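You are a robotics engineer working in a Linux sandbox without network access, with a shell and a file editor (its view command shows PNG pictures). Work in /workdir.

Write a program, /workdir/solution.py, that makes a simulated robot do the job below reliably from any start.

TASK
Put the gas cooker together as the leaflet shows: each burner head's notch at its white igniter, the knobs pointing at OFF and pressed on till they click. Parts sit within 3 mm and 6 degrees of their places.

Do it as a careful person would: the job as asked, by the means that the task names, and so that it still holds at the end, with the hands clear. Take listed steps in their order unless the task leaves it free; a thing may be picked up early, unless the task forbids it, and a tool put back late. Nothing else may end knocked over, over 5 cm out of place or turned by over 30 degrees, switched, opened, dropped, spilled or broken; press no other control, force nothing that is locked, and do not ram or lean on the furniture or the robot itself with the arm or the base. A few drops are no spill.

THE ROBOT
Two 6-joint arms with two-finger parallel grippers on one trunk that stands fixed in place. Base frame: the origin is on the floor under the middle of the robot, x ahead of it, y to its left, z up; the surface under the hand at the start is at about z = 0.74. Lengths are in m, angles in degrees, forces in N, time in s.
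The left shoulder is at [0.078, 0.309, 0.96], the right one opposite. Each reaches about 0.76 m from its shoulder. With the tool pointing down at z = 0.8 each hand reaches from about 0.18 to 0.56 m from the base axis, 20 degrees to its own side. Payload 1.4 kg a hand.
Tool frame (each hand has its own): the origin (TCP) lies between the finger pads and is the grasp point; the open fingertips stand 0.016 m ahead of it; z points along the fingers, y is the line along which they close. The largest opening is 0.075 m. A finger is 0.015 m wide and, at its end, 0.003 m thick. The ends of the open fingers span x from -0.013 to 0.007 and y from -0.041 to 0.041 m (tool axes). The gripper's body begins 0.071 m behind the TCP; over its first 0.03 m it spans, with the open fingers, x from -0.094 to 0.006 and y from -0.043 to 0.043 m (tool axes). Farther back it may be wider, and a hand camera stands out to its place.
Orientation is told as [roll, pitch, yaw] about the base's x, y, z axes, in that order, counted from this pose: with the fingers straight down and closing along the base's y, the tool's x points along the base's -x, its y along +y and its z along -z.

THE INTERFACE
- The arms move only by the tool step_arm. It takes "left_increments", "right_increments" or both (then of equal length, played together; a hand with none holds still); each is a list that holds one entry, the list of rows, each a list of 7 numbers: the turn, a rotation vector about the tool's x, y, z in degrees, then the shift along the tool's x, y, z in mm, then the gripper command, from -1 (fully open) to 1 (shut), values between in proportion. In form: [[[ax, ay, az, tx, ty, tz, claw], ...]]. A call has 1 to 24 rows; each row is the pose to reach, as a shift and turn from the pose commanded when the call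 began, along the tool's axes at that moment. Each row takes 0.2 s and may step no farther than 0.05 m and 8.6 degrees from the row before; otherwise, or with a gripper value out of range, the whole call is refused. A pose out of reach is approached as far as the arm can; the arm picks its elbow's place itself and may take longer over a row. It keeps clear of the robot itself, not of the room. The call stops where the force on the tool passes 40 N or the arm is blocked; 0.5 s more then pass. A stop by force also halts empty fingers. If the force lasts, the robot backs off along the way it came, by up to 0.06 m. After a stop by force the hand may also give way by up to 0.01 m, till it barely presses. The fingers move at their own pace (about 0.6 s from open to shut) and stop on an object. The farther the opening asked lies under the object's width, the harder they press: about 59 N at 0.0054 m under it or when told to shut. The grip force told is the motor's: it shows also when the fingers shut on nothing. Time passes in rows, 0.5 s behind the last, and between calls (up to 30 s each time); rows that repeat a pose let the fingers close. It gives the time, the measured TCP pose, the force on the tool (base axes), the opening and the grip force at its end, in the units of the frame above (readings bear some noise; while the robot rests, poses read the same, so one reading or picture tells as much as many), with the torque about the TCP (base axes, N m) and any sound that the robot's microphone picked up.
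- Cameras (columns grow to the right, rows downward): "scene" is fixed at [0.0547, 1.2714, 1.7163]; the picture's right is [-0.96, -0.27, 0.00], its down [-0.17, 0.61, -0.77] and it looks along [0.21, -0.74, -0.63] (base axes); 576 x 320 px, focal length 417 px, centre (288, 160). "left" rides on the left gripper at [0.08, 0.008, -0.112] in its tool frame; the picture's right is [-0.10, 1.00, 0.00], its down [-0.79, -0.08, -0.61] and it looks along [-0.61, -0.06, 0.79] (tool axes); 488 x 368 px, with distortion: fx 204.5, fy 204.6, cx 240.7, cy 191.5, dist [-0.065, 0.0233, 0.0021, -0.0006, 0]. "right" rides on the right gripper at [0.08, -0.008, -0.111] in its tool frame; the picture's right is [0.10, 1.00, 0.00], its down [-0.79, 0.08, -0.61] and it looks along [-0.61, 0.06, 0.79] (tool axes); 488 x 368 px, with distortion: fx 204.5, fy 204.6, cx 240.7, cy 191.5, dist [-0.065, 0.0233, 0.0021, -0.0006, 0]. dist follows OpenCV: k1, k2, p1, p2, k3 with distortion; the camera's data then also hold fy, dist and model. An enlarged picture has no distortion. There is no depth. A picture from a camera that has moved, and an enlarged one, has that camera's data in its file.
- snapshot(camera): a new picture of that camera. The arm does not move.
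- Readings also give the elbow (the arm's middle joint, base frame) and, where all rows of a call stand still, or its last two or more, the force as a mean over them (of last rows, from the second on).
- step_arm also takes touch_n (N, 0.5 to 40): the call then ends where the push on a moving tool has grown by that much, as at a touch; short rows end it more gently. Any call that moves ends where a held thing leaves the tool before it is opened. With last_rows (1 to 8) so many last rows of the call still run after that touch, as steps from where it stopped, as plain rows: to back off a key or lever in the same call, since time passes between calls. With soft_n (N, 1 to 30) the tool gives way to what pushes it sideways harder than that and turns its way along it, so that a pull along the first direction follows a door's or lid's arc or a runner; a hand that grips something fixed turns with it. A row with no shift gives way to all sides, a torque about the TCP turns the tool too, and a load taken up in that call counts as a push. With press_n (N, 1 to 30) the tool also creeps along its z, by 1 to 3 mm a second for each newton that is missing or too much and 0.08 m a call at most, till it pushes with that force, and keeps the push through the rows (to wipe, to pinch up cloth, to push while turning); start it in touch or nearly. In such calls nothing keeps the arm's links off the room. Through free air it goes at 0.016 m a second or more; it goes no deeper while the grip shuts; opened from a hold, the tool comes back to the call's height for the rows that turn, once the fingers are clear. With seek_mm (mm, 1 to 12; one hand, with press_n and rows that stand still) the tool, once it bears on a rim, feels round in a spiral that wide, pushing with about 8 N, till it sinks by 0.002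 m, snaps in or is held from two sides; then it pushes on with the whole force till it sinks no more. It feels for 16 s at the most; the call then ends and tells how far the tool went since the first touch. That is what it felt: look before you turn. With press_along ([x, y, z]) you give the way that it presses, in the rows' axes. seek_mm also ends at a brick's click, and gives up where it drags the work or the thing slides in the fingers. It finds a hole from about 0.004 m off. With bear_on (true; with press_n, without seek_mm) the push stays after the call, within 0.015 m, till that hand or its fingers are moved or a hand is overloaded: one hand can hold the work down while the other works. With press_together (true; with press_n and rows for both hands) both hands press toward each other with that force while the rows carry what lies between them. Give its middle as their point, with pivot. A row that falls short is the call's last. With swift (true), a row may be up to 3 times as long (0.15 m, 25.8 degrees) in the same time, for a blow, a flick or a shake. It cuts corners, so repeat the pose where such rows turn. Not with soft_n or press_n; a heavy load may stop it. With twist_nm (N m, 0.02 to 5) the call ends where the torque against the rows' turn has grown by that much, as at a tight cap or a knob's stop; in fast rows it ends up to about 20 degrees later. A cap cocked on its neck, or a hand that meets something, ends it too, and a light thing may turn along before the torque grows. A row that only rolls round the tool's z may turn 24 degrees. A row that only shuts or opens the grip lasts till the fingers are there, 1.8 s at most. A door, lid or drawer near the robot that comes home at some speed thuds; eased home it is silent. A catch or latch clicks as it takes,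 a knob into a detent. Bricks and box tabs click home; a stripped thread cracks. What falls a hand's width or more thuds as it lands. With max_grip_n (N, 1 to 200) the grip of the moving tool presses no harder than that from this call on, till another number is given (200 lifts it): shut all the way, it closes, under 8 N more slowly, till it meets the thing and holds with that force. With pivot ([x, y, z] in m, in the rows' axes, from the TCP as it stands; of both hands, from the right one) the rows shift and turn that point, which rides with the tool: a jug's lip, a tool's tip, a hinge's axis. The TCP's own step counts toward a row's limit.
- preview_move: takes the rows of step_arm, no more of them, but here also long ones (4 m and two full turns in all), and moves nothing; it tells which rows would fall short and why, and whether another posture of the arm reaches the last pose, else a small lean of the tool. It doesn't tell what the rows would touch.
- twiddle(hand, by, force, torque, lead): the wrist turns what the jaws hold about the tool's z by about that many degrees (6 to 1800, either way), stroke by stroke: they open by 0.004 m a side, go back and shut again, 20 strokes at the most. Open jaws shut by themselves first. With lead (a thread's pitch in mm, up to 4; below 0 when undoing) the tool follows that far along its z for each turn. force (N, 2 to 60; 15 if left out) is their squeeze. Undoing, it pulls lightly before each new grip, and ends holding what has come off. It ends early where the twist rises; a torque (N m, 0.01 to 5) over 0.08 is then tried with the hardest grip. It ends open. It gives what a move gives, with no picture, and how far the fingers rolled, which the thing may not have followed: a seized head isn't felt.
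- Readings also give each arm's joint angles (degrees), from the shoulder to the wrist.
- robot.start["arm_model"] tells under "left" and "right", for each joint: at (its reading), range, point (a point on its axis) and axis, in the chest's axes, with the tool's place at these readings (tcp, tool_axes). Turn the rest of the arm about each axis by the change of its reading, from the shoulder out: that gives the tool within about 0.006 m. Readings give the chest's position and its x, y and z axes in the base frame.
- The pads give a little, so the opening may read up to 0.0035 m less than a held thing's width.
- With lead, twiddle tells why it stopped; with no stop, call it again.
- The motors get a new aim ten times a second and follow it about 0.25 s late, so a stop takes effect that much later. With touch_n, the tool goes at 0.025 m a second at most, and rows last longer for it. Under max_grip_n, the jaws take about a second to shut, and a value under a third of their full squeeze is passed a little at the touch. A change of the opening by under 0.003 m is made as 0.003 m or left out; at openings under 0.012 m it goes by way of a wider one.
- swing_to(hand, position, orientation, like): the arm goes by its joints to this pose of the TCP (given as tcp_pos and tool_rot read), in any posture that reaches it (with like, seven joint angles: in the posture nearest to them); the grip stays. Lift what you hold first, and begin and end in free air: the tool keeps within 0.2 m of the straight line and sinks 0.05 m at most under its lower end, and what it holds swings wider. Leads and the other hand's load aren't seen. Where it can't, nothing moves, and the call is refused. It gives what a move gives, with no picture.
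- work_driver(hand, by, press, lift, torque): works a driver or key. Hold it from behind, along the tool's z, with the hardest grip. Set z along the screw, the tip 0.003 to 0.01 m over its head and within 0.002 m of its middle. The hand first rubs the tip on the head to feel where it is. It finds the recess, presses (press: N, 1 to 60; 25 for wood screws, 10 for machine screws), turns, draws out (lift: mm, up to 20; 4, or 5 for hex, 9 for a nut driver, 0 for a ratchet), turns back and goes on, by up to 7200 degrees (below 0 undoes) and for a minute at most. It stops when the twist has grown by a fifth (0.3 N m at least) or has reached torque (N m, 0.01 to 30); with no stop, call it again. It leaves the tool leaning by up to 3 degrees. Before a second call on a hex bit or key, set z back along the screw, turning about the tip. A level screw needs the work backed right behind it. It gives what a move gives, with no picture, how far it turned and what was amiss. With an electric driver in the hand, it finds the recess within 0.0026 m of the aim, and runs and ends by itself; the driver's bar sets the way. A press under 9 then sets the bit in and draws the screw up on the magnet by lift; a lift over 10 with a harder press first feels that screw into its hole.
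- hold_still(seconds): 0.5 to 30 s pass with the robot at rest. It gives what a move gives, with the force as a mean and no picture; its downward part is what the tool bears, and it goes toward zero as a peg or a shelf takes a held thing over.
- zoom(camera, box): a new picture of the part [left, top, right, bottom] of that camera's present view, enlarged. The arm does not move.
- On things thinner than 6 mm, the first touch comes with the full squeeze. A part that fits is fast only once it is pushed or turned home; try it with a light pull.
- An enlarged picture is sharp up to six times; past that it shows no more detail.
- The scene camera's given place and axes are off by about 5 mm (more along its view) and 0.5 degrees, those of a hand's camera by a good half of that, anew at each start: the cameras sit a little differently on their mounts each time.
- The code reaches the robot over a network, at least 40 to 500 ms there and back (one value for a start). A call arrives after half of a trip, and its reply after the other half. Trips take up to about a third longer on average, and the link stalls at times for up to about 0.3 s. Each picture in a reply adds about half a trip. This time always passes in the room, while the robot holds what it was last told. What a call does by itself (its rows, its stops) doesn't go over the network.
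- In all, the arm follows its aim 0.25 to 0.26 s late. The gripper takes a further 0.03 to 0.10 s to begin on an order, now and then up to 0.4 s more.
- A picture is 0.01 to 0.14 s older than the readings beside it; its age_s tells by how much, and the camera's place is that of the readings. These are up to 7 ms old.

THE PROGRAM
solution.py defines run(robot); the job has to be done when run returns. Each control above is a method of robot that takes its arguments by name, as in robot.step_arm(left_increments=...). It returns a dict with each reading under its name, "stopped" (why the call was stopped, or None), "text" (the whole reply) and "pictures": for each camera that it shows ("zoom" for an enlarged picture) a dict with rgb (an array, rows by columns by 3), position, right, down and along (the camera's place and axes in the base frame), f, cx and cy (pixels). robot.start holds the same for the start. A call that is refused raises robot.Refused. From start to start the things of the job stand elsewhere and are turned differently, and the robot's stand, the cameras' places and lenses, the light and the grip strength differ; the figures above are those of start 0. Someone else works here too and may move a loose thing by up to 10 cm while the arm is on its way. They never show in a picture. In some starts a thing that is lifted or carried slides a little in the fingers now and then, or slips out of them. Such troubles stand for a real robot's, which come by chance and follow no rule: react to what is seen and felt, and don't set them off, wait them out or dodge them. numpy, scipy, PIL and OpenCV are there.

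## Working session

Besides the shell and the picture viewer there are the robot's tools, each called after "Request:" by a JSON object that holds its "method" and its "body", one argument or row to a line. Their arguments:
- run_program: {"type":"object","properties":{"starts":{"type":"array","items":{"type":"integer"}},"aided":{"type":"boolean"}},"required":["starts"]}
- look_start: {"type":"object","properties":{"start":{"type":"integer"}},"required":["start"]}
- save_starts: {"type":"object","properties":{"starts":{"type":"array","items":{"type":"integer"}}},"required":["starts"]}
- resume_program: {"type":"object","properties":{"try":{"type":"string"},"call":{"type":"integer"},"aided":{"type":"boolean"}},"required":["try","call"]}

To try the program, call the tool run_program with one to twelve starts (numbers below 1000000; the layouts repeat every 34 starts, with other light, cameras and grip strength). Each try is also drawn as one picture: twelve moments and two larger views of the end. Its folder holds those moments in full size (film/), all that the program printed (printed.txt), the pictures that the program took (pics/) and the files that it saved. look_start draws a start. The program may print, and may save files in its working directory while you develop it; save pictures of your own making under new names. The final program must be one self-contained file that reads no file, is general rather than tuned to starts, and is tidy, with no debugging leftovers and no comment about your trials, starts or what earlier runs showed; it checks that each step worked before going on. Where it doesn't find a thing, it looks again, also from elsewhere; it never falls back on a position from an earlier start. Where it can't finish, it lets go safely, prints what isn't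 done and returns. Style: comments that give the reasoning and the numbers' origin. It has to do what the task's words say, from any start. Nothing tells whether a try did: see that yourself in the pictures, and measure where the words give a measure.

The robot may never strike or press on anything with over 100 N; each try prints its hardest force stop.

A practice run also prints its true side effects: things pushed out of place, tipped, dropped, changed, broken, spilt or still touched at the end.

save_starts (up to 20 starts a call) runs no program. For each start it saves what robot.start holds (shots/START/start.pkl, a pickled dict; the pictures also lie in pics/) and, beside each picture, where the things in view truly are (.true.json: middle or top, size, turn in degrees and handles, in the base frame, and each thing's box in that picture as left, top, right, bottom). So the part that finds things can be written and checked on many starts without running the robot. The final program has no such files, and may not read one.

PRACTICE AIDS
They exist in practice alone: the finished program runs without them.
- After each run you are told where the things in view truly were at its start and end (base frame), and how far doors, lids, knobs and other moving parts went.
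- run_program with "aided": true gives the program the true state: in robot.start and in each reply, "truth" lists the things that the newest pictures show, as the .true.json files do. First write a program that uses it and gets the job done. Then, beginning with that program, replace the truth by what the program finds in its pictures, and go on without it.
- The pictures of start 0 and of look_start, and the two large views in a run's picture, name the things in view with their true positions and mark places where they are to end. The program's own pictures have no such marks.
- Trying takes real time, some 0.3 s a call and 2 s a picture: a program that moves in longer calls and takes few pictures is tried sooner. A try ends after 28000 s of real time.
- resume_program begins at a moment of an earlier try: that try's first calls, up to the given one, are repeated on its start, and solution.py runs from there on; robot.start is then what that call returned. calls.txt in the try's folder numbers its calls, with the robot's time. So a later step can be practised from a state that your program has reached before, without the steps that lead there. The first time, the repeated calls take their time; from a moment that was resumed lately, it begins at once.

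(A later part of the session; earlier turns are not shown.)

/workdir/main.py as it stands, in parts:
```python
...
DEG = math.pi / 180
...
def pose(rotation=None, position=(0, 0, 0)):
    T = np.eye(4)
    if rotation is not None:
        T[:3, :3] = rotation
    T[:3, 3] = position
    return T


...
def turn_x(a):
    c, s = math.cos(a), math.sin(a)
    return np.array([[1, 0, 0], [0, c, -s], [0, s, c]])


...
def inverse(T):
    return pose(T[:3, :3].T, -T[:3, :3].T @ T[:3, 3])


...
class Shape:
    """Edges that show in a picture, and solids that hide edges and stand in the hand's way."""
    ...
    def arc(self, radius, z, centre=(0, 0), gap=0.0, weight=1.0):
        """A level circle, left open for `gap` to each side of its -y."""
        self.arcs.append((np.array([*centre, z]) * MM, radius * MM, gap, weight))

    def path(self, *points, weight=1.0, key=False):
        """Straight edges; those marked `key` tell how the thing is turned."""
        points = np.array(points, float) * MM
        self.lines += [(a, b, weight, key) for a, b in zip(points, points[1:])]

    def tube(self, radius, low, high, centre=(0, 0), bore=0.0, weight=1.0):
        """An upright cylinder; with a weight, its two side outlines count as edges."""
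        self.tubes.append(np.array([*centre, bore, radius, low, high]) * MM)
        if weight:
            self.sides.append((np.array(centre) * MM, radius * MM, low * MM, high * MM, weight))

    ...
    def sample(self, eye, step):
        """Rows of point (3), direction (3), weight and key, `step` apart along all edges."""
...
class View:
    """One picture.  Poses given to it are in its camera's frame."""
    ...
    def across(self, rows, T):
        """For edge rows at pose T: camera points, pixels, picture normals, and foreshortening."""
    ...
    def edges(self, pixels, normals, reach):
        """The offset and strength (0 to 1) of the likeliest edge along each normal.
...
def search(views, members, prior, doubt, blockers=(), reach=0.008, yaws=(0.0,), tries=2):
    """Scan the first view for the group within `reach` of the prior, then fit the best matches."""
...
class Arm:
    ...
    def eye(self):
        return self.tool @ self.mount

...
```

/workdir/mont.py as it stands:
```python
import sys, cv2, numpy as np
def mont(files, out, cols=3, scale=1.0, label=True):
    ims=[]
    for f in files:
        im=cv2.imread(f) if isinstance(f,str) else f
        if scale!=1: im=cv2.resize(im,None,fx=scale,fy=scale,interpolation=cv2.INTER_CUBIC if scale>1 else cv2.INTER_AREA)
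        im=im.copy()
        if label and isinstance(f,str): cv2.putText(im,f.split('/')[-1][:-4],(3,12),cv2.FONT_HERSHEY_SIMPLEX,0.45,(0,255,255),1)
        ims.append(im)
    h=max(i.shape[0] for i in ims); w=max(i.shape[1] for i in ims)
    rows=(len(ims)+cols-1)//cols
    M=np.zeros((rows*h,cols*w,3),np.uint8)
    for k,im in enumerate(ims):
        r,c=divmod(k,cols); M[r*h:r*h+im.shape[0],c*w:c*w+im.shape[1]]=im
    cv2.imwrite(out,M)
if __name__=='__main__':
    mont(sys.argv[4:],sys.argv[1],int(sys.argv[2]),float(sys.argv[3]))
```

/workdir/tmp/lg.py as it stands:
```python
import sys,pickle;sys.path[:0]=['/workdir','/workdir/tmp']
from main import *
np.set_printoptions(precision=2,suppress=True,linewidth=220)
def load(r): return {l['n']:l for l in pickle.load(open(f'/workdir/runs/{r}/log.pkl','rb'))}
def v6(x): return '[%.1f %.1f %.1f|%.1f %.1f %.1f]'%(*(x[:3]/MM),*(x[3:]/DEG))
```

```bash
cd /workdir && grep -n -E '!!|^small head|^flame ring|^tray|^small cap|^pan supp' runs/021_start{23,5,25,11}/out.txt | grep -B1 '!!' | grep -v -E 'snap|^--' | cut -c1-230; python mont.py tmp/m.png 3 0.75 runs/021_start23/ov/{129,135}_* $(ls runs/021_start5/pics/*zoom.png | tail -1)
```

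```text
runs/021_start23/out.txt:100:small head left cost 0.1 lean 12 span 45 swing 0 from [0.32, 0.45, 0.74]  t=186
runs/021_start23/out.txt:106:    !! 199.2 stopped in row 5 (left hand): the held thing left the tool; the commanded pose is now the measured one ["left joints allow a turn about the tool's z of: [130.0, -110.0]", 'heard: thud', 's
runs/021_start5/out.txt:142:flame ring left cost 0.1 lean 12 span 57 swing 0 from [0.371, 0.035, 0.74]  t=284
runs/021_start5/out.txt:148:    !! 305.9 stopped in row 8 (left hand): the held thing left the tool; the commanded pose is now the measured one ["left joints allow a turn about the tool's z of: [120.0, -110.0]", 'stopped in row 8 
runs/021_start25/out.txt:134:flame ring left cost 0.4 lean 24 span 57 swing 0 from [0.446, -0.036, 0.74]  t=224
runs/021_start25/out.txt:140:    !! 237.5 stopped in row 5 (left hand): the held thing left the tool; the commanded pose is now the measured one ["left joints allow a turn about the tool's z of: [120.0, -120.0]", 'stopped in row 5
runs/021_start25/out.txt:171:small cap left cost 0.1 lean 12 span 46 swing 0 from [0.381, 0.07, 0.74]  t=281
runs/021_start25/out.txt:177:    !! 294.9 stopped in row 4 (left hand): the held thing left the tool; the commanded pose is now the measured one ["left joints allow a turn about the tool's z of: [110.0, -130.0]", 'stopped in row 4
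runs/021_start25/out.txt:257:pan support: the cooker is not seen clearly
runs/021_start25/out.txt:260:    !! 417.3 stopped in row 20 (left hand): the held thing left the tool; the commanded pose is now the measured one ["left joints allow a turn about the tool's z of: [110.0, -120.0]", 'stopped in row 
runs/021_start11/out.txt:44:tray left cost 0.3 lean 42 span 4 swing 0 from [0.434, -0.207, 0.74]  t=115
runs/021_start11/out.txt:50:    !! 131.1 stopped in row 4 (left hand): the held thing left the tool; the commanded pose is now the measured one ['left hand out of reach, approached as far as the arm can: row 3 (row 3: the arm woul
```

View /workdir/tmp/m.png

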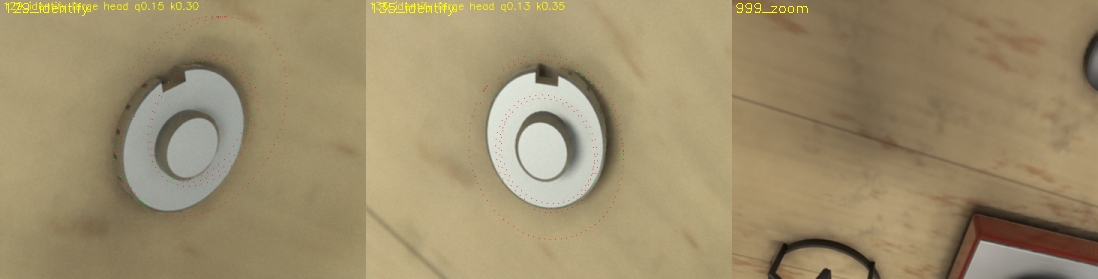

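```bash
cd /workdir && sed -n '44,56p' runs/021_start11/out.txt | cut -c1-700; sed -n '142,156p' runs/021_start5/out.txt | cut -c1-260;  sed -n '245,275p' runs/021_start25/out.txt | cut -c1-160
```

```text
tray left cost 0.3 lean 42 span 4 swing 0 from [0.434, -0.207, 0.74]  t=115
     089_see_part tray q0.93 k0.00 [2.8 -4.6 1.7|-1.1 0.3 -0.0]
     090_see_part tray q0.94 k0.00 [0.4 0.9 1.9|-1.0 0.4 0.0]
   at [-0.6 0.4 -0.2|0.0 -0.0 -0.1]
     091_see_load tray q0.92 k0.00 [-1.6 -2.3 -0.5|0.3 0.5 -0.0]
   held [-1.5 -1.8 -0.9|0.3 0.5 -0.1] width 4.3
    !! 131.1 stopped in row 4 (left hand): the held thing left the tool; the commanded pose is now the measured one ['left hand out of reach, approached as far as the arm can: row 3 (row 3: the arm would meet the other arm; short by 0.019 m and 0.0 degrees)', "left joints allow a turn about the tool's z of: [50.0, 0.0]", 'stopped in row 4 (left hand): the held thing left the tool; the commanded pose is now the measured one']
tray: a move ended early: stopped in row 4 (left hand): the held thing left the tool; the commanded pose is now the measured one
  tile right [ 0.43 -0.21  0.74] tray:0.68 1
    id 92 tray [ 0.43 -0.2 ] tray:0.97/0.00 pan_support:0.29/0.04 -> tray
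tray right cost 0.4 lean 42 span 4 swing 0 from [0.43, -0.201, 0.74]  t=142
     094_see_part tray q0.10 k0.00 [-4.3 -18.5 -1.3|0.0 1.9 -0.0]
   NOT THERE
flame ring left cost 0.1 lean 12 span 57 swing 0 from [0.371, 0.035, 0.74]  t=284
     167_see_part flame ring q0.82 k0.00 [3.2 -5.0 0.1|-0.1 -0.1 -0.0]
     168_see_part flame ring q0.78 k0.00 [-0.7 -0.1 -0.1|-0.3 0.1 0.0]
   at [-0.2 0.2 1.1|0.1 0.1 -0.3]
     169_see_load flame ring q0.74 k0.00 [0.1 0.2 0.5|-0.0 -0.2 0.0]
   held [-0.3 0.1 1.5|0.1 -0.3 -0.2] width 56.9
    !! 305.9 stopped in row 8 (left hand): the held thing left the tool; the commanded pose is now the measured one ["left joints allow a turn about the tool's z of: [120.0, -110.0]", 'stopped in row 8 (left hand): the held thing left the tool; the commanded p
flame ring: a move ended early: stopped in row 8 (left hand): the held thing left the tool; the commanded pose is now the measured one
  tile left [0.51 0.1  0.8 ] flame_ring:0.15 1
    id 170 flame ring [0.62 0.17] large_head:0.12/0.14 small_head:0.14/0.00 flame_ring:0.20/0.00 large_cap:0.13/0.00 small_cap:0.16/0.00 knob:0.26/0.43 -> None
  tile left [0.68 0.03 0.74] flame_ring:0.18 flame_ring:0.16 2
    id 176 flame ring [0.78 0.08] large_head:0.27/0.32 small_head:0.26/0.22 flame_ring:0.26/0.00 large_cap:0.33/0.00 small_cap:0.46/0.00 knob:0.39/0.36 -> None
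    id 182 flame ring [0.78 0.01] large_head:0.25/0.48 small_head:0.28/0.43 flame_ring:0.23/0.00 large_cap:0.32/0.00 small_cap:0.33/0.00 knob:0.34/0.28 -> None
  tile left [0.28 0.03 0.74]  0
  tile left [0.68 0.31 0.74] flame_ring:0.18 flame_ring:0.15 2
    lag [-0.22  0.    1.19 -2.67 -0.46 -0.15] q [22.8 65.2 46.7 22.8 -0.1  1.1] ["left joints allow a turn about the tool's z of: [120.0, -120.0]"]
     242_see_load pan support q0.63 k0.60 [0.1 -0.1 -0.2|-0.1 0.0 -0.0]
pan support left cost 4.1 lean 60 span 3 swing 0 from [0.693, 0.597, 0.74]  t=392
     243_see_part pan support q0.64 k0.64 [-0.8 0.5 0.6|0.6 -0.0 -0.0]
     244_see_part pan support q0.66 k0.71 [2.0 -1.7 1.7|0.5 -0.2 -0.2]
   at [-0.8 1.0 0.3|0.0 0.0 0.1]
     245_see_load pan support q0.65 k0.77 [-0.6 1.2 -0.1|0.4 -0.2 -0.2]
   held [-1.3 0.2 -0.6|0.3 -0.3 -0.1] width 3.6
    lag [ 0.09  0.07  0.79 -2.44  1.44  0.04] q [ 25.4  15.  113.6  16.   51.2  52.4] ["left joints allow a turn about the tool's z of: [60.0, -180.0]"]
     246_see_load pan support q0.69 k0.74 [-0.1 -0.2 -0.0|-0.2 0.2 -0.1]
     247_see_cooker  q0.44 k0.00 [-1.9 2.4 -3.6|0.1 -0.4 -0.8]
     248_see_cooker  q0.43 k0.00 [-1.7 1.2 -3.5|0.1 -0.3 -0.2]
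pan support: the cooker is not seen clearly
    lag [-0.01  0.07  0.79 -2.44  1.44  0.04] q [ 25.5  15.  113.6  16.   51.2  52.4] ["left joints allow a turn about the tool's z of: [60.0, -180.0]"]
   put down [0.69 0.6  0.74]
    !! 417.3 stopped in row 20 (left hand): the held thing left the tool; the commanded pose is now the measured one ["left joints allow a turn about the tool's
pan support: a move ended early: stopped in row 20 (left hand): the held thing left the tool; the commanded pose is now the measured one
  tile left [0.7  0.6  0.74] pan_support:0.33 1
    id 249 pan support [0.69 0.59] tray:0.23/0.00 pan_support:0.74/0.75 -> pan support
pan support left cost 4.5 lean 42 span 3 swing 0 from [0.691, 0.592, 0.74]  t=421
     251_see_part pan support q0.68 k0.71 [1.3 2.7 1.1|0.7 -0.2 0.3]
     252_see_part pan support q0.64 k0.64 [-0.2 -1.6 1.9|0.5 -0.2 -0.3]
   at [0.0 0.8 -0.0|0.1 0.0 -0.1]
     253_see_load pan support q0.59 k0.60 [0.2 0.9 1.2|0.2 -0.3 -0.2]
   held [0.3 0.3 1.3|0.4 -0.4 -0.2] width 3.5
     254_see_load pan support q0.58 k0.62 [-0.3 -0.3 0.3|-0.2 -0.0 -0.1]
     255_see_cooker  q0.51 k0.00 [0.6 2.1 -1.8|0.1 -0.3 -0.1]
     256_see_cooker  q0.55 k0.00 [-0.3 -0.9 0.7|0.0 0.2 -0.0]
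   miss [-6.6 -4.4 54.3|-1.4 1.3 0.6]
     257_see_load pan support q0.60 k0.64 [0.1 -0.2 -0.0|-0.1 -0.0 0.0]
     258_see_cooker  q0.45 k0.00 [4.1 3.3 -0.8|-0.0 -0.4 -0.1]
```

```bash
cd /workdir && python - <<'E'
import sys;sys.path[:0]=['/workdir','/workdir/tmp']
from lg import *
for r,ns in (('021_start5',None),):
    L=load(r)
    for n in sorted(L):
        if L[n]['kind']=='flame ring' and L[n]['who']!='identify' and L[n]['who']!='<dictcomp>': print(n,L[n]['who'])
M=pickle.load(open('runs/021_start11/moves.pkl','rb'))
E
ls runs/021_start5/ov | sed -n '160,200p' | paste -sd' '; grep -n -m12 -A1 'tile' <(sed -n '149,$p' runs/021_start5/out.txt) | cut -c1-200
```

```text
159 see_part
160 see_part
167 see_part
168 see_part
169 see_load
1055_identify.png 1056_identify.png 1057_identify.png 1058_identify.png 1059_identify.png 105_see_cooker.png 1060_identify.png 1061_identify.png 1062_identify.png 1063_identify.png 1064_identify.png 1065_identify.png 1066_identify.png 1067_identify.png 1068_identify.png 1069_identify.png 106_see_cooker.png 1070_identify.png 1071_identify.png 1072_identify.png 1073_identify.png 1074_identify.png 1075_identify.png 1076_identify.png 1077_identify.png 1078_identify.png 1079_identify.png 107_see_cooker.png 1080_identify.png 1081_identify.png 1082_identify.png 1083_identify.png 1084_identify.png 1085_identify.png 1086_identify.png 1087_identify.png 1088_identify.png 1089_identify.png 108_see_cooker.png 1090_identify.png 1091_identify.png
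2:  tile left [0.51 0.1  0.8 ] flame_ring:0.15 1
3-    id 170 flame ring [0.62 0.17] large_head:0.12/0.14 small_head:0.14/0.00 flame_ring:0.20/0.00 large_cap:0.13/0.00 small_cap:0.16/0.00 knob:0.26/0.43 -> None
4:  tile left [0.68 0.03 0.74] flame_ring:0.18 flame_ring:0.16 2
5-    id 176 flame ring [0.78 0.08] large_head:0.27/0.32 small_head:0.26/0.22 flame_ring:0.26/0.00 large_cap:0.33/0.00 small_cap:0.46/0.00 knob:0.39/0.36 -> None
--
7:  tile left [0.28 0.03 0.74]  0
8:  tile left [0.68 0.31 0.74] flame_ring:0.18 flame_ring:0.15 2
9-    id 188 flame ring [0.67 0.25] large_head:0.00/0.00 small_head:0.00/0.00 flame_ring:0.00/0.00 large_cap:0.00/0.00 small_cap:0.00/0.00 knob:0.00/0.00 -> None
--
11:  tile left [0.28 0.31 0.74]  0
12:  tile right [ 0.48 -0.25  0.74]  0
13:  tile right [ 0.68 -0.25  0.74]  0
14:  tile right [ 0.28 -0.25  0.74]  0
15:  tile left [0.48 0.59 0.74]  0
16:  tile left [0.68 0.59 0.74]  0
17:  tile left [0.28 0.59 0.74]  0
18:  tile left [0.48 0.03 0.74]  0
19-  tile left [0.48 0.31 0.74]  0
```

```bash
cd /workdir && sed -n '/^[0-9]* 30[4-9]\.[0-9] s/p;/^[0-9]* 31[0-5]\.[0-9] s/p' runs/021_start5/calls.txt | paste -sd';'; n=$(awk '$2>305.9 && $3=="s" && ($4=="zoom"||$4=="snapshot"){print $1; exit}' runs/021_start5/calls.txt); ls runs/021_start5/pics | grep -E "^($n|$((n+1))|$((n-1)))_"; python mont.py tmp/m.png 2 1 $(ls runs/021_start5/pics/${n}_*.png) runs/021_start25/ov/247_*; grep -E '41[0-9]\.[0-9] s|40[0-9]\.[0-9] s' runs/021_start25/calls.txt | paste -sd';'
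```

```text
228 305.9 s step_arm;229 306.9 s swing_to;230 308.0 s step_arm;231 309.5 s step_arm;232 309.7 s zoom;233 310.2 s zoom;234 313.3 s step_arm;235 313.6 s zoom;236 314.2 s zoom
232_zoom.json
232_zoom.png
233_left.json
233_left.png
345 401.4 s step_arm;346 402.6 s step_arm;347 403.7 s step_arm;348 403.8 s zoom;349 409.1 s step_arm;350 409.2 s zoom;351 409.6 s snapshot;352 412.1 s step_arm;353 417.3 s step_arm;354 418.2 s swing_to;355 419.2 s step_arm
```

View /workdir/tmp/m.png

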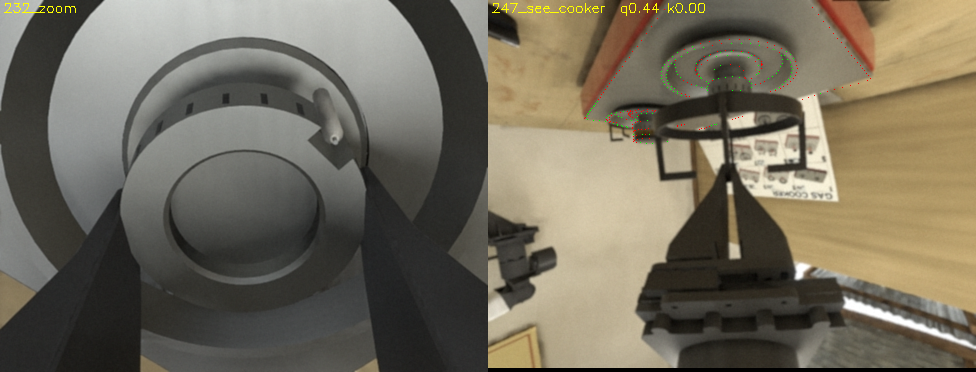

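```bash
cd /workdir && python - <<'E'
import json,glob
print(json.load(open(glob.glob('shots/23/pics/*scene.true.json')[0]))[:3])
import sys;sys.path[:0]=['/workdir','/workdir/tmp']
from lg import *
L=load('021_start23')
# measure the head's underside
for n in (129,135):
    l=L[n];v=View(l['pics'][0]);a=l['arms'][0]
    s=Shape();s.arc(23,13,gap=math.asin(4.2/23));s.arc(23,26,gap=.2,weight=.5);s.tube(23,13,26);s.tube(10.6,1,13,weight=0)
    T=inverse(a['eye'])@pose(turn_x(math.pi),(a['eye']@l['prior'])[:3,3]+[0,0,.026])
    seen=search([v],[(s,np.eye(4))],T,[.01,.01,.002,.02,.02,.1],(),.018,np.arange(0,360,10)*DEG,5);print(n,seen.quality,(a['eye']@seen.place)[:3,3]*1000)
    res=[]
    for z in (-1,-.5,0,.5,1,1.5,2,2.5,3,13):
        for r in np.arange(8,12,.2):
            c=Shape();c.arc(r,z);rows=c.sample(inverse(seen.place)[:3,3],.001);_,px,nm,_=v.across(rows,seen.place);o,st=v.edges(px,nm,2)
            res.append((round(float((np.minimum(2*st,1)*np.exp(-.5*(o/.6)**2)).mean()),2),round(r,1),z))
    print(sorted(res,reverse=True)[:10],max(r for r in res if r[2]==13))
E
```

```text
Traceback (most recent call last):
  File "<stdin>", line 2, in <module>
KeyError: slice(None, 3, None)
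```

```bash
cd /workdir && python - <<'E'
import json,glob
print(str(json.load(open(glob.glob('shots/23/pics/*scene.true.json')[0])))[:600])
import sys;sys.path[:0]=['/workdir','/workdir/tmp']
from lg import *
L=load('021_start23')
for n in (129,135):
    l=L[n];v=View(l['pics'][0]);a=l['arms'][0]
    s=Shape();s.arc(23,13,gap=math.asin(4.2/23));s.arc(23,26,gap=.2,weight=.5);s.tube(23,13,26);s.tube(10.6,1,13,weight=0)
    T=inverse(a['eye'])@pose(turn_x(math.pi),(a['eye']@l['prior'])[:3,3]+[0,0,.026])
    seen=search([v],[(s,np.eye(4))],T,[.01,.01,.002,.02,.02,.1],(),.018,np.arange(0,360,10)*DEG,5);print(n,seen.quality,(a['eye']@seen.place)[:3,3]*1000)
    res=[]
    for z in (-1,-.5,0,.5,1,1.5,2,2.5,3,13):
        for r in np.arange(8,12,.2):
            c=Shape();c.arc(r,z);rows=c.sample(inverse(seen.place)[:3,3],.001);_,px,nm,_=v.across(rows,seen.place);o,st=v.edges(px,nm,2)
            res.append((round(float((np.minimum(2*st,1)*np.exp(-.5*(o/.6)**2)).mean()),2),float(round(r,1)),z))
    print(sorted(res,reverse=True)[:10],max(r for r in res if r[2]==13))
E
```

```text
{'time_s': 0.0, 'things': [{'name': 'gas cooker', 'centre': [0.432, 0.121, 0.786], 'size': [0.422, 0.25, 0.093], 'yaw': -86.0, 'tilt': 0, 'foot_top_z': [0.74, 0.833], 'box': [224, 120, 312, 205]}, {'name': 'burner tray', 'centre': [0.375, 0.485, 0.747], 'size': [0.136, 0.136, 0.014], 'yaw': -24.0, 'tilt': 0, 'foot_top_z': [0.74, 0.754], 'box': [226, 215, 262, 245]}, {'name': 'large burner head', 'centre': [0.238, -0.085, 0.753], 'size': [0.057, 0.057, 0.026], 'yaw': -26.0, 'tilt': 0, 'foot_top_z': [0.74, 0.766], 'box': [324, 137, 331, 148]}, {'name': 'brass flame ring', 'centre': [0.431, -0.21
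129 0.41305207177988 [255.19 496.75 765.21]
[(0.33, 9.4, 1.5), (0.31, 10.0, 1.5), (0.31, 10.0, 0.5), (0.31, 9.6, 2.5), (0.31, 9.6, 2), (0.31, 9.4, 1), (0.3, 10.0, 2), (0.3, 10.0, 1), (0.3, 9.2, 0.5), (0.3, 9.0, -0.5)] (0.15, 11.2, 13)
135 0.5634449374915392 [255.35 497.97 763.93]
[(0.38, 10.4, 2.5), (0.36, 11.0, 0.5), (0.35, 11.0, 1), (0.35, 10.4, 3), (0.34, 11.6, 3), (0.33, 10.4, 2), (0.32, 11.0, 1.5), (0.32, 10.8, 0.5), (0.32, 10.8, 0), (0.31, 11.4, 3)] (0.22, 9.8, 13)
```

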